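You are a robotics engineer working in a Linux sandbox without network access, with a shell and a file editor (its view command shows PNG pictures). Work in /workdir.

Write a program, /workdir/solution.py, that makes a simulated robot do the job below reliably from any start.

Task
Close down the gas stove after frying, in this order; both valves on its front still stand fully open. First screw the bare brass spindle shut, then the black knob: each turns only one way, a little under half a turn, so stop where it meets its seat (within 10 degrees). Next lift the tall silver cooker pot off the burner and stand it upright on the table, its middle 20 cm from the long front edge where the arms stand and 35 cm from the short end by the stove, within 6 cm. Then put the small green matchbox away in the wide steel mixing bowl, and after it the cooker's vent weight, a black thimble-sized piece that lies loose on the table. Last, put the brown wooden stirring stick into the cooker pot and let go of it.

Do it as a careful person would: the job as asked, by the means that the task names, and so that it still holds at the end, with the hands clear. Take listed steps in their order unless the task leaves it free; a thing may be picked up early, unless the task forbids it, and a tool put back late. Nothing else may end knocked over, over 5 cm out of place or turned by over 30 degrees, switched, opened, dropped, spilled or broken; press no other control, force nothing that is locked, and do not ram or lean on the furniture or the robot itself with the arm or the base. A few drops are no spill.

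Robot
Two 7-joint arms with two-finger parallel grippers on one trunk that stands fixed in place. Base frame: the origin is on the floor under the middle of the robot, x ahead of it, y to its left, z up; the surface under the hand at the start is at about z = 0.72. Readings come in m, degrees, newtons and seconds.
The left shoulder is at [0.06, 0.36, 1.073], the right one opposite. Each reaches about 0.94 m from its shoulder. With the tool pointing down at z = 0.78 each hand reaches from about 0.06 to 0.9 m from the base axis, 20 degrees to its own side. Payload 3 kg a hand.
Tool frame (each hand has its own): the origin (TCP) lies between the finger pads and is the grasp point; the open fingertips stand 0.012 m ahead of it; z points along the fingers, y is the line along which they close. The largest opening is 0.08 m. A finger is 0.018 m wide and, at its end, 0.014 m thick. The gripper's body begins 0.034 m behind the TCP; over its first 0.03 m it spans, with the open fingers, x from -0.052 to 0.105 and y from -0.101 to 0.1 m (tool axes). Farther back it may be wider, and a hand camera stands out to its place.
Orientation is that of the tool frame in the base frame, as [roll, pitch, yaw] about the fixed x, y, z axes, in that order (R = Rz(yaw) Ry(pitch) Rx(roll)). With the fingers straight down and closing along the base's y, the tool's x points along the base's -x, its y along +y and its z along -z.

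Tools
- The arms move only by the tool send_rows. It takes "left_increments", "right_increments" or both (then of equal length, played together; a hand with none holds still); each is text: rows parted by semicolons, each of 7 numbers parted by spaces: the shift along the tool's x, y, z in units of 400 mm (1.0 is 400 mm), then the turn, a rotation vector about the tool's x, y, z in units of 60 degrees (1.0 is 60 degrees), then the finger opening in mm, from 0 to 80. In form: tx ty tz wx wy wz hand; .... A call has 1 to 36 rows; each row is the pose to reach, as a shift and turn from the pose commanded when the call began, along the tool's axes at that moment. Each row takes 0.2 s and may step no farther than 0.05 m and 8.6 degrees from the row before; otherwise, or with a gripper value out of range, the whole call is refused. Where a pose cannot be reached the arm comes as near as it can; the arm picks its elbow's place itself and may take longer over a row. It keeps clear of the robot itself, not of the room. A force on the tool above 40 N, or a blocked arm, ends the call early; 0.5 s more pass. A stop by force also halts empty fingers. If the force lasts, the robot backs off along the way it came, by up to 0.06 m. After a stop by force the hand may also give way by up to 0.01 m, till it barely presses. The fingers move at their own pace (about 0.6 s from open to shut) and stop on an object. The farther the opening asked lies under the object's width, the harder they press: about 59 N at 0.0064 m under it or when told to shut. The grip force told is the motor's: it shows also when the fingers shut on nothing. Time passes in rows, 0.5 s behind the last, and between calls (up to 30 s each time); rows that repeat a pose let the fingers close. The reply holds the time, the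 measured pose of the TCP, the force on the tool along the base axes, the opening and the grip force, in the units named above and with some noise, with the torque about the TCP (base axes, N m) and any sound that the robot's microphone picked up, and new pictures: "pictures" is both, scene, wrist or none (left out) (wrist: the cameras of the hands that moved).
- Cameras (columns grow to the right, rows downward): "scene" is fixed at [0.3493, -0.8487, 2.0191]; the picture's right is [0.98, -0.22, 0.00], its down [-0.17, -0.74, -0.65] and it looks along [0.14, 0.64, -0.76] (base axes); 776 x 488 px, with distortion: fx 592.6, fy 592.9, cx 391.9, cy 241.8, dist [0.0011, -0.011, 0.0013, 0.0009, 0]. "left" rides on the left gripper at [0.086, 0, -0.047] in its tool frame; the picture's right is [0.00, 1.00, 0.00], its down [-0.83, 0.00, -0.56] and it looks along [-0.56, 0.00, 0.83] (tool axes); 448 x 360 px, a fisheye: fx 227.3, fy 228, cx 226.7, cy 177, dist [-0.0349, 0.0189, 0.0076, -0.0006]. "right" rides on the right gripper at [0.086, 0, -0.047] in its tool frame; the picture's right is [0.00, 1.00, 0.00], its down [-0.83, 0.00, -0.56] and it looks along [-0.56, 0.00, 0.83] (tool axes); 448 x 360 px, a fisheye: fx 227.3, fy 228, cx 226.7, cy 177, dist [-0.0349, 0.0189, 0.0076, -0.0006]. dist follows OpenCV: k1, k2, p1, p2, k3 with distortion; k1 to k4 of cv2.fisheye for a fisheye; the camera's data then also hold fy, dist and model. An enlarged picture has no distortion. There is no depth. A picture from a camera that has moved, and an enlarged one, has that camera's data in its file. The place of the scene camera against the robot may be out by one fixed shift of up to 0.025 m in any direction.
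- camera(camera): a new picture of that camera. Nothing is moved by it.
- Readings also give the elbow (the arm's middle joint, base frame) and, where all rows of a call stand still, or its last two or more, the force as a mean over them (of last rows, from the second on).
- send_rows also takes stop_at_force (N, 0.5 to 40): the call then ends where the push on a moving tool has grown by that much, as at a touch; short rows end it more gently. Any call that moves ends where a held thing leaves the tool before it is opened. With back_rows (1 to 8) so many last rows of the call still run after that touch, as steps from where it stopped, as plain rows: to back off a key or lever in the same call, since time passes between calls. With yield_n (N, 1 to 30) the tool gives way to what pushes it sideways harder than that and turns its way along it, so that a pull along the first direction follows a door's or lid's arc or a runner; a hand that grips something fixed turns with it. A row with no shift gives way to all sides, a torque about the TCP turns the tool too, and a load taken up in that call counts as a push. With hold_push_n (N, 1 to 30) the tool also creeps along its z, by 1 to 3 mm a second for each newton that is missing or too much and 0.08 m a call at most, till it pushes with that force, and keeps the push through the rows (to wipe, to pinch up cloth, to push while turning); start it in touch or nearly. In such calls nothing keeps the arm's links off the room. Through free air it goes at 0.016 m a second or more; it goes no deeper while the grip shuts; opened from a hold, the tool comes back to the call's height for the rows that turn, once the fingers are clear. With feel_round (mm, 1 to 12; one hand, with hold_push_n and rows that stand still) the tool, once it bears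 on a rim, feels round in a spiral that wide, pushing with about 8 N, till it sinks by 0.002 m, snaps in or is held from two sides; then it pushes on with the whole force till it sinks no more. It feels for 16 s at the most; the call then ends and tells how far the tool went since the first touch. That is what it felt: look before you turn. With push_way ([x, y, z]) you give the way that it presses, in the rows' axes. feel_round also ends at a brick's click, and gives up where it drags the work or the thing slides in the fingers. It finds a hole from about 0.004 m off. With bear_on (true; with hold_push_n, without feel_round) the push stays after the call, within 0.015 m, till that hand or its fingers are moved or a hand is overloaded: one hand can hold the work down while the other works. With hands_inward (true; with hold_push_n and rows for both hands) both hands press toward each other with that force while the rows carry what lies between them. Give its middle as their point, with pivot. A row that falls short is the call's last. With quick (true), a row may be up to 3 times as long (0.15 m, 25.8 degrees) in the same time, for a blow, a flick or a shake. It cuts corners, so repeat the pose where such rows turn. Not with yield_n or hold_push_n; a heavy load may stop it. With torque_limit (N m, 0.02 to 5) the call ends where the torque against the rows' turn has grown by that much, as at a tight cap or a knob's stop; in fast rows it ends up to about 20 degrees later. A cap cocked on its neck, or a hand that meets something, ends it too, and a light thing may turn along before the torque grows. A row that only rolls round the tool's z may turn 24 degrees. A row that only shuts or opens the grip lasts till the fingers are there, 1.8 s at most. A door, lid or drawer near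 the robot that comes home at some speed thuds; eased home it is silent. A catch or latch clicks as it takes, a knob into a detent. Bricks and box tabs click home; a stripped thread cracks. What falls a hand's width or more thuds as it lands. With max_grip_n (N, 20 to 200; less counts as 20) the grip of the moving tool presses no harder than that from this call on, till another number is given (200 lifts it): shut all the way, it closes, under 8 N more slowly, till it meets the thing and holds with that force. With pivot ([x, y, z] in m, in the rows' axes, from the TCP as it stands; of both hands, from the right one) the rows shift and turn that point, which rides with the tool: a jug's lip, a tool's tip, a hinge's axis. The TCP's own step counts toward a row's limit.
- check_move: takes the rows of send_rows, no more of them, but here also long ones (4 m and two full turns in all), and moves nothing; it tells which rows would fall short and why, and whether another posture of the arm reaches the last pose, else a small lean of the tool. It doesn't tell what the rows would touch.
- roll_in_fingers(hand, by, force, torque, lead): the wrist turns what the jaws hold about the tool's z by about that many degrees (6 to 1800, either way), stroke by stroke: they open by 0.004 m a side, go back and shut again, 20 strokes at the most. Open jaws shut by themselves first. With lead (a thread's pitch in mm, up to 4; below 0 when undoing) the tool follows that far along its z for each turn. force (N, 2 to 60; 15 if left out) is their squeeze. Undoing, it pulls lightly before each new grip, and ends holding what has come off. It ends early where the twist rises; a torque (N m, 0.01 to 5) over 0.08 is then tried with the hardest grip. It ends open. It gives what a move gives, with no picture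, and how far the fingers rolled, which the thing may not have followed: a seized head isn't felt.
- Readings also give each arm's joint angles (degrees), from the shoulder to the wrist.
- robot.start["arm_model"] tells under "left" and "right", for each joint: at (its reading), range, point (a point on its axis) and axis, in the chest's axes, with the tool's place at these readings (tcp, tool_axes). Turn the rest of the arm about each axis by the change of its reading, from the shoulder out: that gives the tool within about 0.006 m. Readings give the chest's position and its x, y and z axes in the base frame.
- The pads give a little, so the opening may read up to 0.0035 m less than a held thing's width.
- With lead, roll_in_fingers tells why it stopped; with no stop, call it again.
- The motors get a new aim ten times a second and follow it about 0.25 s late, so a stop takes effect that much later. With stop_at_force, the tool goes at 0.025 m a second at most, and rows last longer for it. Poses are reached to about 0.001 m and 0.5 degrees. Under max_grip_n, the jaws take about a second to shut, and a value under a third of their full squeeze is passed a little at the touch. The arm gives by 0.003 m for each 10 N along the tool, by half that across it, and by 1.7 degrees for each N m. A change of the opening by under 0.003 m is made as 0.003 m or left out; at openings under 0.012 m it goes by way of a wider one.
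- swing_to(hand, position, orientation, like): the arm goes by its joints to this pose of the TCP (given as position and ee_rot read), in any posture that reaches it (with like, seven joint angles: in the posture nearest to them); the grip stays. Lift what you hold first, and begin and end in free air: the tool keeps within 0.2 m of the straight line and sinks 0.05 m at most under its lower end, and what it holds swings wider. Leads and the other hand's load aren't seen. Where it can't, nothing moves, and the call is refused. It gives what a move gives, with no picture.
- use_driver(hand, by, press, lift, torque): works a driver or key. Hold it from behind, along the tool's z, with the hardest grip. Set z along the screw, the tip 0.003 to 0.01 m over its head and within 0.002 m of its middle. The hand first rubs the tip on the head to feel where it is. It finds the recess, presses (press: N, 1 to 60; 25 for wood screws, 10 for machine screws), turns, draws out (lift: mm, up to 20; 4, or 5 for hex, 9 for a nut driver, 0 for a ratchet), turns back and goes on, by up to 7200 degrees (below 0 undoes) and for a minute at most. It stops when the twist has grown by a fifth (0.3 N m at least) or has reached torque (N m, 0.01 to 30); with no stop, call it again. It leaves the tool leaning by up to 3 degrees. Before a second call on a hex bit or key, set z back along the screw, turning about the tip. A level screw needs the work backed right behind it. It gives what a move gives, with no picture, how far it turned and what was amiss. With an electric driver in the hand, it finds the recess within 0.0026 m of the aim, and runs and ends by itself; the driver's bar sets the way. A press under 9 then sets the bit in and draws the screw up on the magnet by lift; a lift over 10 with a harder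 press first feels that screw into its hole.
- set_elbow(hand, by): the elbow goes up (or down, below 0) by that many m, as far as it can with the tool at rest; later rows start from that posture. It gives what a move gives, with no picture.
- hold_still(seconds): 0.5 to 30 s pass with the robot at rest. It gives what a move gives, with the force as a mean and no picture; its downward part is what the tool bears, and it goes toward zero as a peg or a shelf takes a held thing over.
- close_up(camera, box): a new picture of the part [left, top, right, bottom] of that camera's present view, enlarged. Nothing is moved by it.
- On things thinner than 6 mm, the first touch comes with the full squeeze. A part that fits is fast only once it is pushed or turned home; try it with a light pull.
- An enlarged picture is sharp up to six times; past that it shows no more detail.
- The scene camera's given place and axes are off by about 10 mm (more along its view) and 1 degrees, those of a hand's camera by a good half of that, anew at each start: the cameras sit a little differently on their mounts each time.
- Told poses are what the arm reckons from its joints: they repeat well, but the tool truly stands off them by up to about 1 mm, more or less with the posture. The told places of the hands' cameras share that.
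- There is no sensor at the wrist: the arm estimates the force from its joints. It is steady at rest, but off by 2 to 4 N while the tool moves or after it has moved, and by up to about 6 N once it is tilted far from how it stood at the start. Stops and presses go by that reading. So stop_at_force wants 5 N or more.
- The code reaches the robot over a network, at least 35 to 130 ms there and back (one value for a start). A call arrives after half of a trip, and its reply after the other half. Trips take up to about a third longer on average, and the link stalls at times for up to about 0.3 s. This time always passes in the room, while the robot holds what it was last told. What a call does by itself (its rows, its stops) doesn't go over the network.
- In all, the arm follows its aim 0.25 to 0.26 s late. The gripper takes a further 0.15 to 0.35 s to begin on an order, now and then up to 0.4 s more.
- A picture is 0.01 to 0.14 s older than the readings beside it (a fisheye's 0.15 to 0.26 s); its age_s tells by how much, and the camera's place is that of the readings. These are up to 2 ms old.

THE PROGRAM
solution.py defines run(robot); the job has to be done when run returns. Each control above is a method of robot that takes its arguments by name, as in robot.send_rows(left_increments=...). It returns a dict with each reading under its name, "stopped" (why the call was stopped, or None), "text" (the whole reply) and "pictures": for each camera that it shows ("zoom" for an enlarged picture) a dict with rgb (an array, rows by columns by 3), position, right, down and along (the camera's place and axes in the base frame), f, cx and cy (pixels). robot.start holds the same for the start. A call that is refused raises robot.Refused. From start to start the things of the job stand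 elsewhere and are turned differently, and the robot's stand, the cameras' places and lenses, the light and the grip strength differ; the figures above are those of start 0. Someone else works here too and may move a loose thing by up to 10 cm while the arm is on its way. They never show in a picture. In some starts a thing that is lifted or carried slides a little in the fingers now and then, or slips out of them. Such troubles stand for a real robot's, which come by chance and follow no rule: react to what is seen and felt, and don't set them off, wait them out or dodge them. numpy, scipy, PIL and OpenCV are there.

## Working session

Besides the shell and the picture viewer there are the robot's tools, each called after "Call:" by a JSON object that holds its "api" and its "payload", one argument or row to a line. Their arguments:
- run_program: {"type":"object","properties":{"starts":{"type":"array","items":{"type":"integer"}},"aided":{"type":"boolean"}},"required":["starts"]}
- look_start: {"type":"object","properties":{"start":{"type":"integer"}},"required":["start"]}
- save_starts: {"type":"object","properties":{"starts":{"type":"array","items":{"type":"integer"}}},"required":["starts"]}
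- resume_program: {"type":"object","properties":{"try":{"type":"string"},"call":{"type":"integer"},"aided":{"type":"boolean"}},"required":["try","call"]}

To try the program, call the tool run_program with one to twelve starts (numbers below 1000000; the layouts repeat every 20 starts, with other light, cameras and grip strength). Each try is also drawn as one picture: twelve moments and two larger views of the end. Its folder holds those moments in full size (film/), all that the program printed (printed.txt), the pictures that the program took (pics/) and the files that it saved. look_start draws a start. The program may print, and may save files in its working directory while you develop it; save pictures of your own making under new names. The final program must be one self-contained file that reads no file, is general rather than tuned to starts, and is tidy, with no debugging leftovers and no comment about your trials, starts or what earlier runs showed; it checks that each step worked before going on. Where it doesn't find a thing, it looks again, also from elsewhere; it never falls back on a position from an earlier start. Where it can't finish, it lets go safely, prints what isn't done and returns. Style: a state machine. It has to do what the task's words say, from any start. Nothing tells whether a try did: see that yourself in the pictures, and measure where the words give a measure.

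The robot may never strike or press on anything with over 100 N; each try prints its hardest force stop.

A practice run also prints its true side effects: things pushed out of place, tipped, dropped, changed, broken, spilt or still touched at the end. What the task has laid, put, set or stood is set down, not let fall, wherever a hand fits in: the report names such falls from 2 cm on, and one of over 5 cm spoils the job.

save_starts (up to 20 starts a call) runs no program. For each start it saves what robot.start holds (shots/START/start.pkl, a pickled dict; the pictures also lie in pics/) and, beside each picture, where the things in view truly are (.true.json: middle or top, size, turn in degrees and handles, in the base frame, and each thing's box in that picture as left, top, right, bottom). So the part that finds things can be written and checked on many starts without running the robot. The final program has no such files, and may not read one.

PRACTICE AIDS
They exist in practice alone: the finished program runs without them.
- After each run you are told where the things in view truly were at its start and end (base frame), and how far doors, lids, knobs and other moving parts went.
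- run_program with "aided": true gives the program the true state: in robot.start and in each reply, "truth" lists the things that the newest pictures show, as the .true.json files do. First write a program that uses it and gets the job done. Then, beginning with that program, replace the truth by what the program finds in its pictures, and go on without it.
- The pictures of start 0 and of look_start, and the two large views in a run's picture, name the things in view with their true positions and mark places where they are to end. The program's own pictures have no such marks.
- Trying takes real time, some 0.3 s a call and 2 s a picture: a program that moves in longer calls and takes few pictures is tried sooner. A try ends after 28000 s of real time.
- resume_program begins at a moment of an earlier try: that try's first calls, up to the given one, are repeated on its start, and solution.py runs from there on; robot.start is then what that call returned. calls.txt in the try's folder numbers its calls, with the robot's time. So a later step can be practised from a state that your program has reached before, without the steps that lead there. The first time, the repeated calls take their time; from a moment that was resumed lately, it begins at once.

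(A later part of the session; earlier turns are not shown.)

```bash
cd /workdir && cat src/e_job.py
```

```text
# ---------------------------------------------------------------- the job

STEPS = {"spindle": "shut the brass spindle", "knob": "shut the black knob", "pot": "stand the pot on the table",
         "matchbox": "put the matchbox in the bowl", "weight": "put the vent weight in the bowl",
         "stick": "put the stick in the pot"}
VESSEL_OF = {"matchbox": "bowl", "weight": "bowl", "stick": "pot"}
FINDERS = {"pot": find_pot, "bowl": find_bowl, "matchbox": find_matchbox, "stick": find_stick}
LOOKOUTS = {"pot": 0.24, "bowl": 0.18}                   # the camera's height over the rim
MOST_SETBACKS, MOST_VISITS = 8, 40


class Job:
    """The state machine: each state is a method that returns the name of the next one."""

    def __init__(self, robot):
        self.robot = robot
        self.left, self.right = self.arms = Arm(robot, "left"), Arm(robot, "right")
        self.kitchen = Kitchen()
        self.done = set()
        self.let_into_vessel = set()
        self.falls_short = {}
        self.touched = set()
        self.misses = Counter()
        self.slot = None
        self.spindle_turned = 0.0
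        self.last_strokes = 0
        self.looks = 0

    def run(self):
        state, visits, setbacks = "calibrate", Counter(), Counter()
        while state != "end" and setbacks[state] < MOST_SETBACKS and visits[state] < MOST_VISITS:
            visits[state] += 1
            try:
                log('STATE', state)  # dev
                state = getattr(self, state)()
            except (Setback, self.robot.Refused) as trouble:
                print(f"{state}: {trouble}")
                log("SETBACK", state, trouble)  # dev
                setbacks[state] += 1
                self.back_off()
        self.let_go()
        for step, words in STEPS.items():
            if step not in self.done:
                print("not done:", words)

    # -- the states

    def calibrate(self):
        """Learn how the hand cameras sit, from pictures of the fingers."""
        for arm in (self.right, self.left):
            arm.park()
            arm.open(WIDEST)
            position, axes = arm.pose
            view = arm.look()
            mount = fit_mount({finger: arm.enlarge(view, position + axes @ [0.003, finger * 0.05, 0], least=110)
                               for finger in (-1, 1)})
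            if mount is None:
                arm.move(position, turn(Z, 15) @ axes)
                raise Setback(f"the {arm.side} fingers do not show clearly")
            arm.mount = mount
        return "survey"

    def survey(self):
        """Find the table's edges, the valves, the loose things and what else stands about."""
        kitchen, wide, front, tour = self.kitchen, [], [], []
        shift = self.next_shift()
        for arm in (self.right, self.left):
            self.use(arm)
            wide.append(arm.look_from(np.array([0.36, 0.22 * arm.sign, 1.22]) + shift, downward(0, 20)))
            front.append(arm.look_from(np.array([0.42, 0.12 * arm.sign, 1.12]) + shift, downward(0, -5)))
        kitchen.corner = find_table_corner(wide)
        pairs = find_valves(front)
        if kitchen.corner is None or not pairs:
            raise Setback("the table's corner or the valves are not seen")
        kitchen.valves = dict(zip(("spindle", "knob"), pairs[0]))
        kitchen.stove_front = np.mean(pairs[0], axis=0)[0] - 0.022
        log('corner', kitchen.corner, kitchen.valves)  # dev
        with suppress(NotFound):
            self.search(SIZES.keys() | {"bowl"}, tour)
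        kitchen.map_clutter(wide + front + tour)
        __import__('pickle').dump({**kitchen.__dict__, 'things': {k: tuple(v) for k, v in kitchen.things.items()}, 'floor': 0, 'heights': kitchen.heights.astype('f2')}, open('kitchen.pkl', 'wb'))  # dev
        return "spindle"

    def spindle(self):
        """Turn the spindle in short strokes until its slot shows that it has met the seat."""
        arm = self.use(self.left)
        arm.open(0.024)
        tip = self.measure_valve(arm, "spindle", find_slot, SPINDLE_LENGTH).point
        clear = spindle_pose(tip, 10, 0.027)
        arm.travel(*clear)
        self.read_slot(arm, tip)
        idle = 0
        while idle < (1 if self.spindle_turned > VALVE_TRAVEL - 6 else 1 + len(EDGE_SHIFTS)):
            if idle == 0:
                self.pinch_spindle(arm, tip, np.clip(VALVE_TRAVEL + 8 - self.spindle_turned, 14, 40))
            else:
                self.press_spindle(arm, tip + PANEL_UP * EDGE_SHIFTS[idle - 1])
            arm.move(*clear, step=0.015, jaws=24, rest=3)
            idle = idle + 1 if self.read_slot(arm, tip) < 4 else 0
            log('spindle', idle, self.spindle_turned)  # dev
        if self.spindle_turned < VALVE_TRAVEL - 15:
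            raise Setback("the spindle does not turn any further")
        self.kitchen.valves["spindle"] = tip - PANEL_OUT * SPINDLE_LENGTH
        self.done.add("spindle")
        return "knob"

    def knob(self):
        """Push the knob's fin round until it bears on the seat and its pointer stands up."""
        arm = self.use(self.right)
        arm.shut()
        for _ in range(5):
            mark = self.measure_valve(arm, "knob", find_pointer, FIN_TOP)
            angle = wrap(mark.angle - VALVE_TRAVEL / 2, 180) + VALVE_TRAVEL / 2
            pivot = mark.point - PANEL_OUT * FIN_TOP - dial(angle) * POINTER_RADIUS
            log('knob', angle, pivot)  # dev
            if abs(angle) < 5:
                self.kitchen.valves["knob"] = pivot
                self.done.add("knob")
                return "make_room"
            self.push_knob(arm, pivot, angle)
        raise Setback("the knob is not shut yet")

    def make_room(self):
        """Lay aside what is in the pot's way, or what the pot would hem in."""
        kitchen = self.kitchen
        self.search({"bowl", "stick", "weight"} - {arm.holds for arm in self.arms})
        spot, room = pot_spot(kitchen, ("stick", "weight"))
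        if room < 0.003:
            raise Setback("there is no room for the pot")
        for name in ("stick", "weight"):
            later = {**kitchen.things, "pot": Thing(spot, 0.0)}
            if self.holder(name) or self.in_the_way(name, later):
                self.lay_aside(self.holder(name) or self.take(name), later)
        return "pot"

    def pot(self):
        """Carry the pot by its rim to its place, and set it down by feel."""
        arm = self.use(self.left)
        if not arm.holds:
            self.take_pot(arm)
        spot, _ = pot_spot(self.kitchen, ())
        axes = arm.aim[1]
        goal = spot - axes @ arm.load.points[0]
        arm.move(at_height(goal, max(arm.aim[0][2], goal[2] + 0.05)), step=0.02)
        arm.move(goal + Z * 0.04, step=0.015)
        arm.feel_to(goal + Z * 0.006, force=8, step=0.0015)
        while arm.force[2] < 3 and arm.holds:
            if arm.aim[0][2] < goal[2] - 0.02:
                raise Setback("the pot does not come down on the table")
            arm.follow([(arm.aim[0] - Z * 0.0012, axes)], rest=1)
            log('pot down', arm.aim[0][2] - goal[2], arm.force)  # dev
        if not arm.holds:
            raise Setback("the pot has left the fingers")
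        arm.open(POT_RELEASE)
        arm.move(goal + Z * 0.14, step=0.02)
        pot = self.look_at_pot(arm, spot)
        if pot is None or apart(pot.centre, spot) > 0.015:
            raise Setback("the pot does not stand at its place")
        self.done.add("pot")
        return "matchbox"

    def matchbox(self):
        return "weight" if self.put("matchbox") else "matchbox"

    def weight(self):
        return "stick" if self.put("weight") else "weight"

    def stick(self):
        return "review" if self.put("stick") else "stick"

    def review(self):
        """Make sure that the pot has stayed at its place."""
        if apart(self.kitchen.things["pot"].centre, self.kitchen.pot_goal) > POT_TOLERANCE:
            self.done.remove("pot")
            return "pot"
        return "end"

    # -- looking

    def next_shift(self):
        """A change of the viewpoint, another one each time."""
        self.looks += 1
        return level(self.looks * 137) * 0.04 * (self.looks > 1)

    def search(self, names, tour=None):
        """Look over the table from one place after another until all these things are found.

        With a list for tour, all places are visited and the views are added to it.
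        """
        kitchen, missing = self.kitchen, set(names)
        x = kitchen.stove_front - 0.05
        places = {self.left: [(0.36, 0.22, 20), (x, kitchen.corner[1] - 0.1, 8), (x, kitchen.corner[1] - 0.35, 8)],
                  self.right: [(0.36, -0.25, 20), (x, kitchen.corner[1] - 0.55, 8), (x, kitchen.corner[1] - 0.8, 8)]}
        shift = self.next_shift()
        for name in names:
            kitchen.things.pop(name, None)
        arms = sorted(self.arms, key=lambda arm: abs(arm.aim[0][1]))
        for arm, (x, y, pitch) in ((arm, places[arm][stop]) for stop in range(3) for arm in arms):
            if not missing and tour is None:
                break
            view = self.use(arm).look_from(np.array([x, y, 1.2]) + shift, downward(0, pitch))
            middle = np.array([kitchen.corner[0] + 0.22, y, TABLE_Z])
            missing -= {name for name in sorted(missing) if self.spot(arm, view, name, middle, (0.27, 0.42))}
            if tour is not None:
                tour.append(view)
        if missing:
            raise NotFound(f"not found: {', '.join(sorted(missing))}")

    def spot(self, arm, view, name, near, reach):
        """Look for a thing in a view, and note where it is; returns it, or None."""
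        kitchen = self.kitchen
        found = self.weights_in(arm, view, near, reach) if name == "weight" else FINDERS[name](view, near, reach)
        thing = next((thing for thing in found if kitchen.may_lie(name, thing.centre)), None)
        log('spot', arm.side, name, thing and (thing.centre, round(thing.heading)), {'weight': getattr(find_weight, 'score', 0), 'bowl': getattr(find_rim, 'score', 0), 'pot': getattr(find_rim, 'score', 0)}.get(name, ''))  # dev
        if thing is not None:
            kitchen.things[name] = thing
        return thing

    def weights_in(self, arm, view, near, reach):
        """Whatever proves to be the weight when it is enlarged; once touched, it may have fallen over."""
        kitchen = self.kitchen
        spots = [(point, score) for point, score in dark_spots(view, near, reach) if kitchen.may_lie("weight", point)]
        for point, score in spots[:8]:
            close = arm.enlarge(view, cube(point, 0.03))
            far_and_alone = view.position[2] > 1.1 and score > ALONE and not kitchen.is_crowded(point)
            yield from find_weight(close, point, 0.45 if far_and_alone else 0.8)
            log('   cand', point[:2], round(float(score), 2), find_weight.score)  # dev
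            if "weight" in self.touched and score > ALONE and kitchen.is_open(point):
                yield from find_fallen_weight(close, point)

    def stays(self, arm, name):
        """Whether a last look from close by shows a thing where it was seen before."""
        thing, view = self.kitchen.things[name], arm.look()
        if name == "stick":
            line = thing.centre + level(thing.heading) * np.linspace(-0.5, 0.5, 101)[:, None] * STICK_SIZE[0]
            middle = line[view.shows(line)].mean(axis=0)
            log('stays', [apart(bar.centre, middle) for bar, _ in brown_bars(view, thing.centre, 0.16)])  # dev
            return any(apart(bar.centre, middle) < 0.01 for bar, _ in brown_bars(view, thing.centre, 0.16))
        seen = self.spot(arm, view, name, thing.centre, 0.03)
        self.kitchen.things[name] = thing
        log('stays', seen and apart(seen.centre, thing.centre))  # dev
        return seen is not None and apart(seen.centre, thing.centre) < 0.007

    def lies_in(self, name, vessel):
        """Whether a view from above shows a thing inside a vessel."""
        kitchen, centre = self.kitchen, self.kitchen.things[vessel].centre
        arm = self.use(min(self.arms, key=lambda arm: apart(arm.aim[0], centre)))
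        place = centre + self.next_shift() / 2
        view = arm.look_from(place + Z * LOOKOUTS[vessel], downward(arm.easy_yaw(place), 15))
        if not self.spot(arm, view, vessel, centre, 0.12):
            self.search({vessel})
            return False
        centre = kitchen.things[vessel].centre
        if name == "stick":
            found = [bar for bar, length in brown_bars(view, centre - Z * 0.08, 0.12) if length > 0.08]
        elif name == "matchbox":
            found = find_matchbox(view, centre, 0.05)
        else:
            floor = at_height(centre, BOWL_FLOOR)
            found = black_in_bowl(view, centre) or find_weight(arm.enlarge(view, cube(floor, 0.055)), floor, 0.55, 0.045)
        found = [thing for thing in found if apart(thing.centre, centre) < VESSELS[vessel].floor]
        log('lies_in', name, [(t.centre - centre, round(t.heading)) for t in found])  # dev
        if found and name == "matchbox":
            kitchen.box_in_bowl = Thing(found[0].centre - centre, found[0].heading)
        return bool(found)

    def measure_valve(self, arm, name, finder, height):
        """The mark on a valve, seen from two sides."""
        foot, origins, marks = self.kitchen.valves[name], [], []
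        near, shift = foot + PANEL_OUT * (height - 0.008), self.next_shift() / 3
        for side in (1, -1):
            place = foot + turn(Y, 8) @ PANEL_OUT * 0.21 + Y * 0.06 * side * arm.sign + shift
            view = arm.enlarge(arm.look_from(place, facing_panel(0, 38, 0)), cube(near, 0.02))
            origins.append(view.position)
            marks.append(finder(view, near, 0.025))
        if None in marks:
            raise Setback(f"the {name} is not seen")
        point, miss = triangulate(origins, [mark.point - origin for mark, origin in zip(marks, origins)])
        log('valve', name, point, miss, [mark.angle for mark in marks])  # dev
        if miss > 0.002 or abs((point - foot) @ PANEL_OUT - height) > 0.025:
            raise Setback(f"the two views of the {name} disagree")
        return Mark(point, marks[0].angle + wrap(marks[1].angle - marks[0].angle, 180) / 2)

    def read_slot(self, arm, tip):
        """How far the spindle has turned since its slot was last read."""
        view = arm.look()
        mark = find_slot(arm.enlarge(view, tip), tip, 0.006)
        if mark is None:
            raise Setback("the spindle's slot is not seen")
        moved = 0.0 if self.slot is None else wrap(self.slot - mark.angle - 45, 180) + 45
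        self.slot = mark.angle
        self.spindle_turned += moved
        return moved

    def look_at_pot(self, arm, near):
        """The pot, seen from over its near side; it stands on the burner or on the table."""
        view = arm.look_from(near + [-0.17, 0, 0.24], downward(0, 0))
        pot = next(iter(find_rim(view, near, 0.14, POT_MOUTH)), None)
        log('pot', pot, find_rim.score)  # dev
< truncated lines 300-317 >
...things["bowl"].centre if VESSEL_OF[name] == "bowl" else self.kitchen.pot_goal
        return {arm: min(arm.strain(over, downward(arm.easy_yaw(over))), 2) + 5 * (arm is self.falls_short.get(name))
                for arm in self.arms}

    def in_the_way(self, name, later):
        """Whether a thing lies where the pot will stand, or so near that no hand would get at it."""
        thing, spot = self.kitchen.things[name], later["pot"].centre
        return (side_gap(name, thing, spot) < POT_RADIUS + 0.02
                or apart(thing.centre, spot) < 0.3 and not is_handy(self.kitchen, self.takers(name), name, later))

    def pinch_spindle(self, arm, tip, stroke):
        """One stroke with the spindle between the pads."""
        if arm.feel_to(spindle_pose(tip, 10, -0.003)[0], force=10) > 0.004:
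            raise Setback("the fingers do not get round the spindle")
        arm.shut()
        if arm.opening < 0.003:
            raise Setback("the fingers missed the spindle")
        arm.follow([spindle_pose(tip, 10 - stroke * part, -0.003) for part in np.linspace(0.125, 1, 8)])
        arm.open(0.024)

    def press_spindle(self, arm, tip):
        """One short stroke with a finger's edge pressed on the spindle's end."""
        arm.shut()
        arm.move(*spindle_pose(tip, 10, 0.005, FINGER_EDGE), step=0.015)
        angle, depth = 10, 0.0
        for _ in range(24):
            stopped = arm.follow([spindle_pose(tip, angle, -depth, FINGER_EDGE)], step=0.002, rest=1)
            position, axes = arm.pose
            slid_off = (tip - position - axes @ FINGER_EDGE) @ PANEL_OUT > 0.007
            if stopped or slid_off or angle < -10:
                break
            lack = EDGE_PRESS - np.linalg.norm(arm.force)
            depth += lack / ARM_STIFFNESS + 0.0002 * (lack > 2)
            angle -= 3 * (lack <= 2)
        log('  press', angle, depth, stopped, arm.force, np.array([PANEL_UP, PANEL_OUT, Y]) @ (position + axes @ FINGER_EDGE - tip) * 1000)  # dev
        arm.follow([spindle_pose(tip, angle, 0.01, FINGER_EDGE)], step=0.005)

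    def push_knob(self, arm, pivot, angle):
        """One stroke on the knob's fin; the arm's give tells how hard the knob resists."""
        stroke, end = (0, 53) if angle > 75 else (1, 0)
        position, axes = push_pose(pivot, stroke, angle, lead=-0.005)
        arm.travel(position - axes[:, 2] * 0.06, axes)
        arm.move(position - axes[:, 2] * 0.025)
        if arm.feel_to(position, force=10) > 0.004:
            raise Setback("the fingers do not get behind the knob's fin")
        most = min(0.012 + 0.002 * self.last_strokes, 0.018)
        self.last_strokes += stroke
        lead, aimed, idle = 0.005, angle, 0
        for _ in range(16):
            start, aimed = min(angle, aimed), max(angle - 15, end)
            if arm.follow([push_pose(pivot, stroke, part, lead) for part in np.linspace(start, aimed, 4)[1:]], step=0.004):
                break
            before = angle
            angle = min(np.arange(aimed - 20, aimed + 45),
                        key=lambda part: abs((arm.pose[0] - push_pose(pivot, stroke, part)[0]) @ dial(part + 90)))
            give = (arm.pose[0] - arm.aim[0]) @ dial(angle + 90)
            idle = idle + 1 if before - angle < 2 else 0
            log('  push', aimed, angle, round(give * 1000, 1), round(np.linalg.norm(arm.force)), 'lead', lead, 'oab', np.array([PANEL_OUT, dial(angle), dial(angle + 90)]) @ (arm.pose[0] - arm.aim[0]) * 1000, np.array([PANEL_OUT, dial(angle), dial(angle + 90)]) @ arm.force)  # dev
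            if idle >= (1 if angle < -3 else 4) or stroke == 0 and angle < end + 5:
                break
            lead = np.clip(give + 0.002 * (aimed == 0), 0.003, most)
        position, axes = push_pose(pivot, stroke, angle, lead=-0.004)
        arm.follow([(position, axes), (position - axes[:, 2] * 0.06, axes)], step=0.01)

    def take_pot(self, arm):
        """Grip the pot's rim on the near side and lift it clear."""
        kitchen = self.kitchen
        near = at_height(kitchen.valves["spindle"] + X * 0.15, TABLE_Z + BURNER_HEIGHT + POT_HEIGHT)
        pot = self.look_at_pot(arm, kitchen.things["pot"].centre if "pot" in kitchen.things else near)
        if pot is None:
            kitchen.things.pop("pot", None)
            raise Setback("the pot is not seen")
        axes = downward(-90)
        hold = pot.centre - X * (POT_MOUTH + 0.002) - Z * 0.024
        arm.travel(hold + Z * 0.06, axes, jaws=50)
        if arm.feel_to(hold, force=10) > 0.004:
            raise Setback("the fingers do not get over the pot's rim")
        arm.shut()
        arm.load = Load("pot", np.array([axes.T @ (pot.centre - hold)]), 0.004)
        if not arm.holds:
            raise Setback("the fingers missed the pot's rim")
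        arm.move(hold + Z * 0.06, step=0.006, within=0.008)
        log('pot up', arm.force, arm.opening)  # dev

    def put(self, name):
        """Take the next step toward having a thing in its vessel; returns whether it is in there."""
        kitchen, arm, vessel = self.kitchen, self.holder(name), VESSEL_OF[name]
        if name in self.done:
            return True
        if vessel not in kitchen.things:
            self.search({vessel})
        elif arm:
            if not self.lower_into(arm, vessel):
                self.lay_aside(arm, kitchen.things)
        elif name in kitchen.things:
            self.take(name)
        elif self.lies_in(name, vessel) or self.lies_in(name, vessel) or not self.is_still_out(name):
            self.done.add(name)
        return name in self.done

    def is_still_out(self, name):
        """Search the table for a thing that does not show in its vessel."""
        try:
            self.search({name})
        except NotFound:
            if name not in self.let_into_vessel:
                raise
            print(f"the {name} was let go in its vessel and is not on the table, but it does not show")
            return False
        return True

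    def take(self, name):
        """Pick a small thing up from the table; returns the arm that holds it."""
        kitchen = self.kitchen
        arm, position, axes, width, opening = self.come_over(name)
        thing, before = kitchen.things[name], arm.last_view
        self.touched.add(name)
        short = arm.feel_to(position, force=9)
        log('down', short, arm.force)  # dev
        if short > 0.005:
            kitchen.blocked.append(axes)
            raise Setback(f"the fingers do not get down to the {name}")
        kitchen.blocked.clear()
        if name == "stick":
            arm.touch_down()
        arm.shut(GRIPS[name].force)
        log('shut', arm.opening, width, arm.force)  # dev
        if abs(arm.opening - width) > GRIPS[name].slack * (1 + self.misses[name] / 2):
            self.misses[name] += 1
            arm.open(opening)
            raise Setback(f"the fingers have not closed on the {name} where they should")
        position, axes = arm.pose
        arm.load = Load(name, (thing_points(name, kitchen.things.pop(name)) - position) @ axes, width)
        self.let_into_vessel.discard(name)
        arm.move(arm.aim[0] + Z * 0.04, step=0.008)
        if film_is_caught(arm.look(), before, *arm.pose):
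            arm.feel_to(position + Z * 0.001, force=9)
            arm.open(opening)
            kitchen.things[name] = thing
            kitchen.blocked.append(axes)
            raise Setback(f"the bag is caught together with the {name}")
        log('film', film_is_caught.score)  # dev
        return arm

    def come_over(self, name):
        """Bring open fingers just over a thing, seeing it again on the way; returns the grasp."""
        kitchen = self.kitchen

        def hover(grasp):
            return lookout(thing.centre, grasp.axes, 0.27) if name == "stick" else (grasp.position + Z * 0.14, grasp.axes)

        def reached(grasp):
            down = [(grasp.position + Z * lift, grasp.axes) for lift in (0.14, 0, 0.2)]
            return self.use(grasp.arm, grasp.position).reaches(grasp.arm.way_to(*hover(grasp)) + down)

        for attempt in range(7):
            thing = kitchen.things[name]
            ways = grasps(kitchen, self.takers(name), name, kitchen.things)
            grasp = first_that(reached, ways)
            if grasp is None:
                self.search({name, "bowl"})
                raise Setback(f"no hand gets at the {name}")
            log('grasp', name, grasp.arm.side, grasp.position, [(round(c, 2), g.arm.side[0], g is grasp) for c, g in ways[:3]], round(heading(-grasp.axes[:, 0])), round(math.degrees(math.asin(grasp.axes[2, 0]))))  # dev
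            arm = grasp.arm
            arm.travel(*hover(grasp), jaws=grasp.opening * 1000)
            seen = self.spot(arm, arm.look(), name, thing.centre, 0.12)
            if seen is None:
                self.search({name})
                continue
            swing = wrap(seen.heading - thing.heading, 180)
            if apart(seen.hold, thing.hold) > (0.012 if attempt > 1 else 0.003) or abs(swing) > 8:
                continue
            position = seen.centre + turn(Z, swing) @ (grasp.position - thing.centre)
            arm.move(position + Z * 0.14, turn(Z, swing) @ grasp.axes)
            if arm.feel_to(position + Z * 0.06, force=12, rest=1) > 0.005:
                kitchen.blocked.append(grasp.axes)
                raise Setback(f"something is in the way above the {name}")
            if attempt >= 4 or self.stays(arm, name):
                return grasp._replace(position=position, axes=arm.aim[1])
        raise Setback(f"the {name} is not seen from close by")

    def round_pot(self, start, end):
        """Points that lead round the pot, so that nothing can fall into it on the way."""
        pot = self.kitchen.things.get("pot")
        line = np.linspace(start, end, 30)
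        if pot is None or radius_from(pot.centre, line).min() > POT_RADIUS + 0.02:
            return []
        first, last = (heading(point - pot.centre) for point in (start, end))
        return [pot.centre + level(angle) * (POT_RADIUS + 0.04) for angle in np.linspace(first, last, 6)[1:-1]]

    def lower_into(self, arm, vessel):
        """Bring the held thing over a vessel, see that again, lower the thing into it and let go.

        Returns False if this arm or this grip does not get it in.
        """
        kitchen, name = self.kitchen, arm.holds
        places, over, near = (places_in_pot, 0.2, 0.13) if vessel == "pot" else (places_in_bowl, 0.1, 0.06)

        def hover(pose):
            camera_is_raised = vessel == "bowl" and pose[1][2, 0] > 0
            axes = pose[1] if camera_is_raised else downward(heading(pose[1][:, 1]) - 90)
            return lookout(kitchen.things[vessel].centre, axes, LOOKOUTS[vessel])

        def reached(pose):
            return self.use(arm, pose[0]).reaches(arm.way_to(*hover(pose)) + [(pose[0] + Z * over, pose[1]), pose])

        for _ in range(6):
            known = kitchen.things[vessel]
            ranked = places(kitchen, arm)
            pose = first_that(reached, ranked)
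            if pose is None:
                self.falls_short[name] = arm if ranked else None
                return False
            position, axes = pose
            log('place', name, position, [round(c, 2) for c, p in ranked if p is pose], round(heading(-axes[:, 0])), round(math.degrees(math.asin(axes[2, 0]))))  # dev
            arm.travel(*hover(pose), self.round_pot(arm.aim[0], position) if vessel == "bowl" else (), step=0.025, within=0.008)
            seen = self.spot(arm, arm.look(), vessel, known.centre, 0.12)
            if seen is None:
                self.search({vessel})
            elif apart(seen.centre, known.centre) < 0.012:
                position = position + seen.centre - known.centre
                arm.move(position + Z * over, axes, step=0.02)
                arm.move(position + Z * near, step=0.02)
                break
        else:
            raise Setback(f"the {vessel} does not stay where it is")
        short = arm.feel_to(position, force=9)
        log('lowered', short, arm.force, arm.opening)  # dev
        if not arm.holds:
            raise Setback(f"the {name} has left the fingers")
        if short > 0.015:
            kitchen.blocked.append(axes)
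            raise Setback(f"the {name} does not go down into the {vessel}")
        kitchen.blocked.clear()
        arm.open(arm.opening + RELEASE)
        self.let_into_vessel.add(name)
        arm.move(position + Z * over, step=0.015)
        return True

    def lay_aside(self, arm, things):
        """Lay the held thing on a free part of the table, if possible where it is handy among these things."""
        kitchen, name = self.kitchen, arm.holds

        def laid(position, axes):
            return outline(position + arm.load.points @ axes.T)[0]

        takers = self.takers(name)
        ranked = free_places(kitchen, arm, things, takers)
        handy = (entry for entry in ranked if is_handy(kitchen, takers, name, {**things, name: laid(*entry[1])}))
        pose = first_that(lambda pose: self.use(arm).reaches(arm.way_to(*pose)), chain(islice(handy, 20), ranked))
        if pose is None:
            raise Setback(f"there is no free place for the {name}")
        position, axes = pose
        log('aside', name, position, round(heading(-axes[:, 0])))  # dev
        arm.travel(position + Z * 0.03, axes, step=0.025)
        arm.feel_to(position, force=9)
        if not arm.holds:
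            raise Setback(f"the {name} has left the fingers")
        kitchen.things[name] = laid(position, axes)
        arm.open(arm.opening + RELEASE)
        arm.move(position + Z * 0.2, step=0.025)
        if not self.spot(arm, arm.look(), name, kitchen.things[name].centre, 0.12):
            self.search({name})

    # -- when something has gone wrong

    def back_off(self):
        """Free the hands from whatever they touch and raise them; a load stays in its hand."""
        for arm in self.arms:
            position, axes = arm.pose
            arm.aim = position, axes
            if position[2] > 1.1:
                continue
            if not arm.holds and arm.jaws == 0 and arm.opening > 0.002:
                arm.open(arm.opening + 0.016)
            away = Z if arm.holds else -axes[:, 2]
            arm.follow([(position + away * 0.04, axes), (position + away * 0.04 + Z * 0.05, axes)], step=0.01)

    def let_go(self):
        """Set down whatever a hand still holds, and get the hands clear."""
        for arm in self.arms:
            try:
                if arm.holds == "pot":
                    arm.feel_to(at_height(arm.aim[0], TABLE_Z), force=12)
                    arm.open(POT_RELEASE)
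                elif arm.holds:
                    self.lay_aside(arm, self.kitchen.things)
                arm.park()
            except (Setback, self.robot.Refused) as trouble:
                print(trouble)


def run(robot):
    Job(robot).run()
```

```bash
cd /workdir && cat src/c_arm.py src/d_plan.py
```

```text
# ---------------------------------------------------------------- the arms

class Setback(Exception):
    """A step did not work out; the state machine tries it afresh."""


class NotFound(Setback):
    """A search of the whole table has missed a thing."""


Load = namedtuple("Load", "name points width")           # what a hand holds, in the tool frame
UPRIGHT = [0, -19, -47, 116, -14, 78, -42]               # the joint angles of a parked arm
LEANING_BACK = [25, -35, -63, 114, -31, 85, -29]


class Arm:
    """One arm with its gripper and its camera."""

    def __init__(self, robot, side):
        self.robot, self.side = robot, side
        self.sign = 1 if side == "left" else -1
        self.shoulder = np.array([0.06, 0.36 * self.sign, 1.073])
        self.readings = {}
        self.take(robot.start)
        self.aim = self.pose
        self.jaws = min(80.0, self.opening * 1000)
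        self.mount = np.zeros(6)
        self.load = None
        self.last_view = None

    def take(self, reply):
        prefix = self.side + "_"
        self.readings.update({key[len(prefix):]: value for key, value in reply.items() if key.startswith(prefix)})

    @property
    def pose(self):
        axes = Rotation.from_euler("xyz", self.readings["ee_rot"], degrees=True).as_matrix()
        return np.array(self.readings["position"], float), axes

    @property
    def opening(self):
        return self.readings["opening"]

    @property
    def force(self):
        return np.array(self.readings["force"], float)

    def easy_yaw(self, position):
        """The yaw that leaves the last joint in the middle of its range."""
        return heading(position - self.shoulder) - 45 * self.sign

    def strain(self, position, axes):
        """How hard a pose is for this arm: near 0 where it is easy."""
        flange = position - axes[:, 2] * 0.207 - self.shoulder
        stretch = np.linalg.norm(flange - 0.088 * unit(flange - axes[:, 2] * (flange @ axes[:, 2])))
        twist = abs(self._yaw_and_lean(position, axes)[0] - self.easy_yaw(position))
        across = max(0.0, -self.sign * position[1] - 0.1) * max(0.0, 0.35 - position[0])
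        return 15 * max(0.0, 0.3 - stretch) + 15 * max(0.0, stretch - 0.63) + (twist / 140) ** 4 + 70 * across

    @property
    def holds(self):
        """The name of what the fingers still hold, or None."""
        if self.load and self.opening < self.load.width / 2:
            self.load = None
        return self.load and self.load.name

    def _yaw_and_lean(self, position, axes):
        way = np.cross(-Z, axes[:, 2])
        size = np.linalg.norm(way)
        lean = way * math.atan2(size, -axes[2, 2]) / max(size, 1e-9)
        upright = Rotation.from_rotvec(-lean).as_matrix() @ axes
        easy = self.easy_yaw(position)
        return easy + wrap(heading(-upright[:, 0]) - easy), lean

    def _line(self, start, end, step):
        """Poses from start to end that turn the way the wrist allows and keep away from the shoulder."""
        (yaw0, lean0), (yaw1, lean1) = self._yaw_and_lean(*start), self._yaw_and_lean(*end)
        if abs(wrap(yaw1 - yaw0)) < 20:
            yaw1 = yaw0 + wrap(yaw1 - yaw0)
        parts = np.linspace(0, 1, 201)
        points = np.linspace(start[0], end[0], len(parts))
        radii = radius_from(self.shoulder, points)
        least = np.interp(parts, [0, 1], np.minimum(radii[[0, -1]], 0.38))
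        points[:, :2] += (points - self.shoulder)[:, :2] * np.maximum(least / radii - 1, 0)[:, None]
        swing = math.hypot(yaw1 - yaw0, math.degrees(np.linalg.norm(lean1 - lean0)))
        effort = np.cumsum([0, *np.maximum(np.linalg.norm(np.diff(points, axis=0), axis=1) / step, swing / 5.5 / 200 + 1e-9)])
        stops = np.interp(np.linspace(0, effort[-1], math.ceil(effort[-1]) + 1)[1:], effort, parts)
        return [(np.array([np.interp(part, parts, column) for column in points.T]),
                 Rotation.from_rotvec(lean0 + (lean1 - lean0) * part).as_matrix() @ downward(yaw0 + (yaw1 - yaw0) * part))
                for part in stops]

    def _rows(self, poses):
        origin, frame = self.aim
        rows = [[*(frame.T @ (position - origin) / 0.4),
                 *(Rotation.from_matrix(frame.T @ axes).as_rotvec(degrees=True) / 60), self.jaws]
                for position, axes in poses]
        return {self.side + "_increments": ";".join(" ".join(f"{value:.6f}" for value in row) for row in rows)}

    def reaches(self, way):
        """Whether the arm could go through these poses from where it is."""
        poses = []
        for start, end in zip([self.aim, *way], way):
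            poses += self._line(start, end, 0.03)[::-5][::-1]
        try:
            text = self.robot.check_move(**self._rows(poses))["text"]
            if 'fall short' in text: log('    cm', self.side, way[-1][0], len(poses), text[:230].replace(chr(10), ' '))  # dev
            return "fall short" not in text
        except self.robot.Refused:
            return False

    def follow(self, way, step=0.035, jaws=None, rest=0, **options):
        """Go through the poses of way; returns why the arm was stopped, or None."""
        if jaws is not None:
            self.jaws = float(np.clip(jaws, 0, 80))
        poses, last = [], self.aim
        for pose in way:
            poses += self._line(last, pose, step)
            last = pose
        poses += [last] * rest
        for first in range(0, len(poses), 36):
            part = poses[first:first + 36]
            reply = self.robot.send_rows(**self._rows(part), **options)
            self.take(reply)
            if reply['stopped']: log('stop', self.side, reply['stopped'], self.pose[0], self.force, self.opening)  # dev
            self.aim = self.pose if reply["stopped"] else part[-1]
            if reply["stopped"]:
                return reply["stopped"]
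        return None

    def pass_through(self, way, **options):
        """Go through poses in free air."""
        stopped = self.follow(way, **options)
        if stopped:
            raise Setback(f"the {self.side} arm was stopped ({stopped})")

    def is_at(self, position, axes, within):
        here, frame = self.pose
        return np.linalg.norm(here - position) < within and angle_between(frame, axes) < within * 600

    def move(self, position, axes=None, within=0.003, **options):
        """Go straight to a pose through free air, and make sure that the tool is there."""
        goal = (np.array(position, float), self.aim[1] if axes is None else axes)
        for _ in range(3):
            self.pass_through([goal], **options)
            if self.is_at(*goal, within):
                return
            log('short', self.side, goal[0], np.round((self.pose[0]-goal[0])*1000,1), round(angle_between(self.pose[1],goal[1]),1), self.readings['joint angles'])  # dev
            self.aim = self.pose
        raise Setback(f"the {self.side} arm does not reach {np.round(goal[0], 2)}")

    def way_to(self, position, axes, via=()):
        """Poses that lead to a pose at a height that clears all in front of the stove."""
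        here, frame = self.aim
        points = np.vstack([hand_points(WIDEST), *([self.load.points] if self.load else [])])
        height = STOVE_TOP + 0.012 - min((points @ frame[2]).min(), (points @ axes[2]).min())
        way = [(at_height(here, height), frame)] if here[2] < height else []
        way += [(at_height(point, height), frame) for point in via]
        if position[2] < height:
            way.append((at_height(position, height), axes))
        return way + [(position, axes)]

    def travel(self, position, axes, via=(), within=0.003, **options):
        self.pass_through(self.way_to(position, axes, via)[:-1], **options)
        self.move(position, axes, within, **options)

    def park(self, lean_back=False):
        """Go out of the way, into the usual posture or into one that leaves more room in front of the shoulder."""
        place = np.array([0.35, 0.76 * self.sign, 1.18])
        if apart(self.aim[0], place) > 0.01:
            self.pass_through(self.way_to(place, DOWN), step=0.045)
            log('park', self.side, self.readings["joint angles"])  # dev
        posture, within = (LEANING_BACK, 15) if lean_back else (UPRIGHT, 70)
        if np.abs(np.subtract(self.readings["joint angles"], posture)).max() > within or not self.is_at(place, DOWN, 0.02):
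            self.aim = self.pose
            self.take(self.robot.swing_to(hand=self.side, position=list(place), orientation=[180.0, 0.0, 180.0],
                                          like=posture))
            self.aim = self.pose
            log('SWUNG', self.side, self.readings['joint angles'], self.pose[0])  # dev

    def feel_to(self, position, force, step=0.004, **options):
        """Go slowly to a position, stopping at a touch; returns by how much the tool stayed short."""
        self.follow([(position, self.aim[1])], step, stop_at_force=force, **options)
        return np.linalg.norm(self.pose[0] - position)

    def touch_down(self):
        """Feel for the table from just above it, and bring the fingertips within a millimetre of it."""
        position, axes = self.aim
        before = self.force[2]
        for depth in np.arange(1, 7) * 0.001:
            self.follow([(position - Z * depth, axes)], rest=1)
            if self.force[2] > before + 3 and self.pose[0][2] > self.aim[0][2] + 0.0005:
                break
        log('touch', depth, before, self.force[2], self.pose[0][2])  # dev
        self.follow([(at_height(position, self.pose[0][2] + 0.001), axes)])

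    def open(self, width):
        self.load = None
        self.follow([self.aim], jaws=width * 1000, rest=4)

    def shut(self, force=200):
        self.follow([self.aim], jaws=0, rest=7, max_grip_n=force)

    def look_from(self, place, axes):
        """A picture with the camera at this place, or as near to it as the arm gets."""
        self.pass_through(self.way_to(place - axes @ CAMERA_AT, axes), rest=1)
        if not self.is_at(*self.aim, 0.003):
            self.aim = self.pose
        return self.look()

    def look(self):
        self.last_view = View(self.robot.camera(camera=self.side)["pictures"][self.side], self.mount)
        return self.last_view

    def enlarge(self, view, points, least=75):
        """An enlarged picture of the part of view that holds these points, least pixels wide or more."""
        pixels = view.project(np.reshape(points, (-1, 3)))
        size = np.array(view.gray.shape[::-1])
        side = int(np.clip(np.ptp(pixels, axis=0).max(), least, size.min()))
        corner = np.clip((pixels.min(0) + pixels.max(0) - side) / 2, 0, size - side).astype(int)
        box = [int(value) for value in (*corner, *(corner + side))]
        return View(self.robot.close_up(camera=self.side, box=box)["pictures"]["zoom"], self.mount)


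# ---------------------------------------------------------------- planning

Grasp = namedtuple("Grasp", "arm position axes width opening")
Grip = namedtuple("Grip", "play slack force")    # how much wider it opens, how much its width may be off, newtons
GRIPS = {"matchbox": Grip(0.012, 0.003, 20), "weight": Grip(0.024, 0.008, 30), "stick": Grip(0.018, 0.0008, 30)}
PITCHES = (0, 14, -14, 21, -21, 30, -30)
LIFTS = (0.0, 0.03, 0.06, 0.1)


def crowding(gap):
    """The cost of passing something so closely."""
    return 100.0 if gap < 0.002 else 2 * max(0.0, 1 - gap / 0.03) ** 2


def lookout(point, axes, height):
    """The pose of a tool turned like this whose camera sees a point clear of the fingers.

    The fingers are as high as when they point straight down with the camera this high over the point.
    """
    eye, camera = axes @ unit([-0.32, 0, 1]), axes @ CAMERA_AT
    return point + eye * (height + CAMERA_AT[2] + camera[2]) / eye[2] - camera, axes


def holds_on(name, thing):
    """Where and how the fingers can close on a thing: (cost, point, yaw, width).

    The stick goes into the pot only if it is held by an end, and it should not hide the camera's view.
    """
    if name == "weight":
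        return [(0.0, thing.centre, yaw, WEIGHT_SIZE[1]) for yaw in range(0, 360, 15)]
    if name == "matchbox":
        return [(3.0, thing.centre, thing.heading + swing, BOX_SIZE[0]) if swing % 180
                else (0.0, thing.hold, thing.heading + swing, BOX_SIZE[1]) for swing in range(0, 360, 90)]
    return [(3.0 if abs(along) < 0.07 else 0.5 * ((along > 0) != (flip > 0)),
             thing.centre + level(thing.heading) * along, thing.heading + flip, width)
            for along, width in STICK_WIDTHS.items() for flip in (0, 180)]


def grasps(kitchen, arms, name, things):
    """The ways to take a thing off the table with their costs, best first; arms gives each arm's own cost."""
    found = []
    for cost, point, yaw, width in holds_on(name, things[name]):
        opening = width + GRIPS[name].play
        for pitch in PITCHES:
            axes = downward(yaw, pitch)
            hand = hand_points(opening) @ axes.T
            position = at_height(point, TABLE_Z + 0.002 - (FINGER @ axes[2]).min())
            swept = np.vstack([position + hand + Z * lift for lift in LIFTS])
            gap = min(kitchen.gap(swept, (name,), things), position[2] + (HAND_BODY @ axes[2]).min() - TABLE_Z)
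            room = crowding(gap) + kitchen.clutter(position + hand) / 3 + 3 * kitchen.was_blocked(axes)
            slant = abs(pitch) / (15 if name == "stick" else 40)
            found += [(cost + room + slant + own + arm.strain(position, axes), Grasp(arm, position, axes, width, opening))
                      for arm, own in arms.items()]
    return sorted((entry for entry in found if entry[0] < 20), key=lambda entry: entry[0])


def is_handy(kitchen, arms, name, things):
    """Whether a hand gets at a thing with ease."""
    log('  handy', name, things[name].centre, round(things[name].heading), [round(c, 2) for c, _ in grasps(kitchen, arms, name, things)[:1]])  # dev
    return any(cost < min(arms.values()) + 1.5 for cost, _ in grasps(kitchen, arms, name, things))


def first_that(test, ranked, most=120):
    """The first of some ranked entries that passes a test, or None."""
    return next((entry for _, entry in islice(ranked, most) if test(entry)), None)


def spots_beside(box, bowl):
    """Places for the weight at the four sides of the matchbox in the bowl, with the cost of their narrowness."""
    spots = [level(box.heading + swing) * 0.029 for swing in range(0, 360, 90)]
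    return [(100 * max(0.0, 0.015 - side_gap("matchbox", box, spot)), bowl.centre + spot)
            for spot in spots if side_gap("matchbox", box, spot) > 0.008]


def places_in_bowl(kitchen, arm):
    """Poses that bring the held thing as low into the bowl as the hand allows, best first.

    The matchbox lies toward one side, which leaves room for the weight beside it.
    """
    bowl, load, found = kitchen.things["bowl"], arm.load, []
    hand = hand_points(load.width + RELEASE)
    spots = [(0.0, bowl.centre)] if kitchen.box_in_bowl is None else spots_beside(kitchen.box_in_bowl, bowl)
    for yaw in range(0, 360, 15):
        for pitch in PITCHES:
            axes = downward(yaw, pitch)
            held = load.points @ axes.T
            middle = held.mean(axis=0)
            if load.name == "matchbox":
                length = np.append(np.linalg.svd((held - middle)[:, :2], full_matrices=False)[2][0], 0)
                spots = [(0.0, bowl.centre + length * side) for side in (-0.011, 0.011)]
            for cost, spot in spots:
                position = at_height(spot - middle, BOWL_FLOOR - held[:, 2].min())
                position = position + Z * lift_over_wall("bowl", bowl, position + hand @ axes.T, 0.004)
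                fall = position[2] + middle[2] - SIZES[load.name][2] / 2 - BOWL_FLOOR
                tilt = np.ptp(held[:, 2]) - SIZES[load.name][2]
                gap = kitchen.gap(position + hand @ axes.T, ("bowl",))
                if fall < 0.035 and gap > 0.004:
                    room = crowding(gap) + kitchen.clutter(position + hand @ axes.T) / 2 + 3 * kitchen.was_blocked(axes)
                    found.append((cost + 100 * fall + 40 * tilt + room + arm.strain(position, axes), (position, axes)))
    return sorted(found, key=lambda entry: entry[0])


def places_in_pot(kitchen, arm):
    """Poses that stand the held stick on the pot's floor, as flat as the hand allows, best first."""
    pot, load, found = kitchen.things["pot"], arm.load, []
    hand = hand_points(load.width + RELEASE)
    side = 1 if load.points[:, 0].mean() < 0 else -1
    for yaw in range(0, 360, 15):
        for pitch in range(-10, 80, 2):
            axes = downward(yaw, side * pitch)
            held = load.points @ axes.T
            way, across = level(yaw) * side, level(yaw + 90)
            slope = np.ptp(held[:, 2])
            spot = pot.centre + way * (0.08 - (held @ way).max()) - across * (held @ across).mean()
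            position = at_height(spot, TABLE_Z + 0.005 - held[:, 2].min())
            if held[held[:, 2].argmin()] @ way > 0 and slope < 0.16 \
                    and lift_over_wall("pot", pot, position + np.vstack([hand @ axes.T, held]), 0.005) == 0:
                found.append((10 * slope + arm.strain(position, axes) + 3 * kitchen.was_blocked(axes), (position, axes)))
                break
    return sorted(found, key=lambda entry: entry[0])


def free_places(kitchen, arm, things, takers):
    """Poses that lay the held thing where it has room and lies in the reach of a taker, best first."""
    load, found = arm.load, []
    hand = hand_points(load.width + RELEASE)
    here, frame = arm.aim
    for x in kitchen.corner[0] + np.arange(0.05, 0.31, 0.04):
        for y in kitchen.corner[1] - np.arange(0.05, 1.0, 0.04):
            for swing in range(-180, 180, 30):
                axes = turn(Z, swing - heading(frame[:, 1]) + 90) @ frame
                held = load.points @ axes.T
                position = np.array([x, y, TABLE_Z]) - at_height(held.mean(axis=0), held[:, 2].min())
                strain = arm.strain(position, axes)
                if strain > 1 or not kitchen.on_table(position + held, 0.03).all():
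                    continue
                room = min(kitchen.gap(position + held, (load.name,), things), 0.1,
                           kitchen.floor.lookup(kitchen.spare, position + held).min())
                if room > 0.03:
                    far = min(own + 10 * max(0.0, abs(apart((x, y), taker.shoulder) - 0.47) - 0.12)
                              for taker, own in takers.items())
                    found.append((strain + far - 10 * room + 0.5 * apart(position, here), (position, axes)))
    return [(cost, (position, axes)) for cost, (position, axes) in sorted(found, key=lambda entry: entry[0])[:150]
            if kitchen.gap(position + hand @ axes.T) > 0.015
            and kitchen.clutter(position + np.vstack([hand, load.points]) @ axes.T) < 0.5]


def pot_spot(kitchen, without):
    """Where the pot is to stand: near its goal, and clear of the things around."""
    goal = kitchen.pot_goal
    others = [(name, thing) for name, thing in kitchen.things.items() if name not in ("pot", *without)]

    def room(spot):
        return min((side_gap(name, thing, spot) - POT_RADIUS for name, thing in others), default=1.0)

    spots = [goal + level(angle) * radius for radius in (0, 0.01, 0.02, 0.03, 0.04) for angle in range(0, 360, 20)]
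    best = min(spots, key=lambda spot: 0.6 * apart(spot, goal) - min(room(spot), 0.025))
    return best, room(best)


# The pads slip on the spindle where it is stiff. The edge of a finger's white shank bites
# better when it is pressed on the spindle's end; it has to lie close to the middle of that.
FINGER_EDGE = np.array([-0.0074, 0.0095, 0.0113])
EDGE_SHIFTS = (0.0, -0.001, 0.001, 0.0, -0.002, 0.002)
EDGE_PRESS, ARM_STIFFNESS = 37.5, 8000.0


def spindle_pose(tip, angle, out, point=np.zeros(3)):
    """The pose, turned round the spindle by angle, that has a point of the tool this far out from its tip."""
    axes = turn(PANEL_OUT, angle) @ facing_panel(0, 40, 0)
    return tip + PANEL_OUT * out - axes @ point, axes


# The knob sits too deep under the cooktop for a grip, so a corner of the shut
# fingers pushes its fin round: one corner for the first stroke, another for the rest.
PUSH_CORNERS = (np.array([-0.008, -0.014, 0.012]), np.array([0.008, -0.014, 0.012]))
PUSH_LEANS = np.array([[80, -23, 11, 38], [120, -27, 17, 39], [150, -29, 17, 41]], float)
LAST_LEAN = (-16, 1, 44)
SHUT_FINGERS = block((-0.008, 0.008), (-0.014, 0.014), (-0.006, 0.012), 0.001)


def push_pose(pivot, stroke, angle, lead=0.0):
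    """The pose whose fingertip touches the fin at this angle, and presses into it by lead."""
    radius, depth = 0.013, 0.021
    lean = [np.interp(angle, PUSH_LEANS[:, 0], column) for column in PUSH_LEANS.T[1:]] if stroke == 0 else LAST_LEAN
    axes, corner = facing_panel(*lean), PUSH_CORNERS[stroke]
    along, behind = dial(angle), dial(angle + 90)
    finger = (SHUT_FINGERS - corner) @ axes.T
    beside_fin = (finger @ PANEL_OUT + depth < FIN_TOP - 0.001) & (finger @ along + radius < FIN_REACH - 0.001)
    aside = FIN_HALF_WIDTH - (finger[beside_fin] @ behind).min() - lead
    return pivot + PANEL_OUT * depth + along * radius + behind * aside - axes @ corner, axes
```

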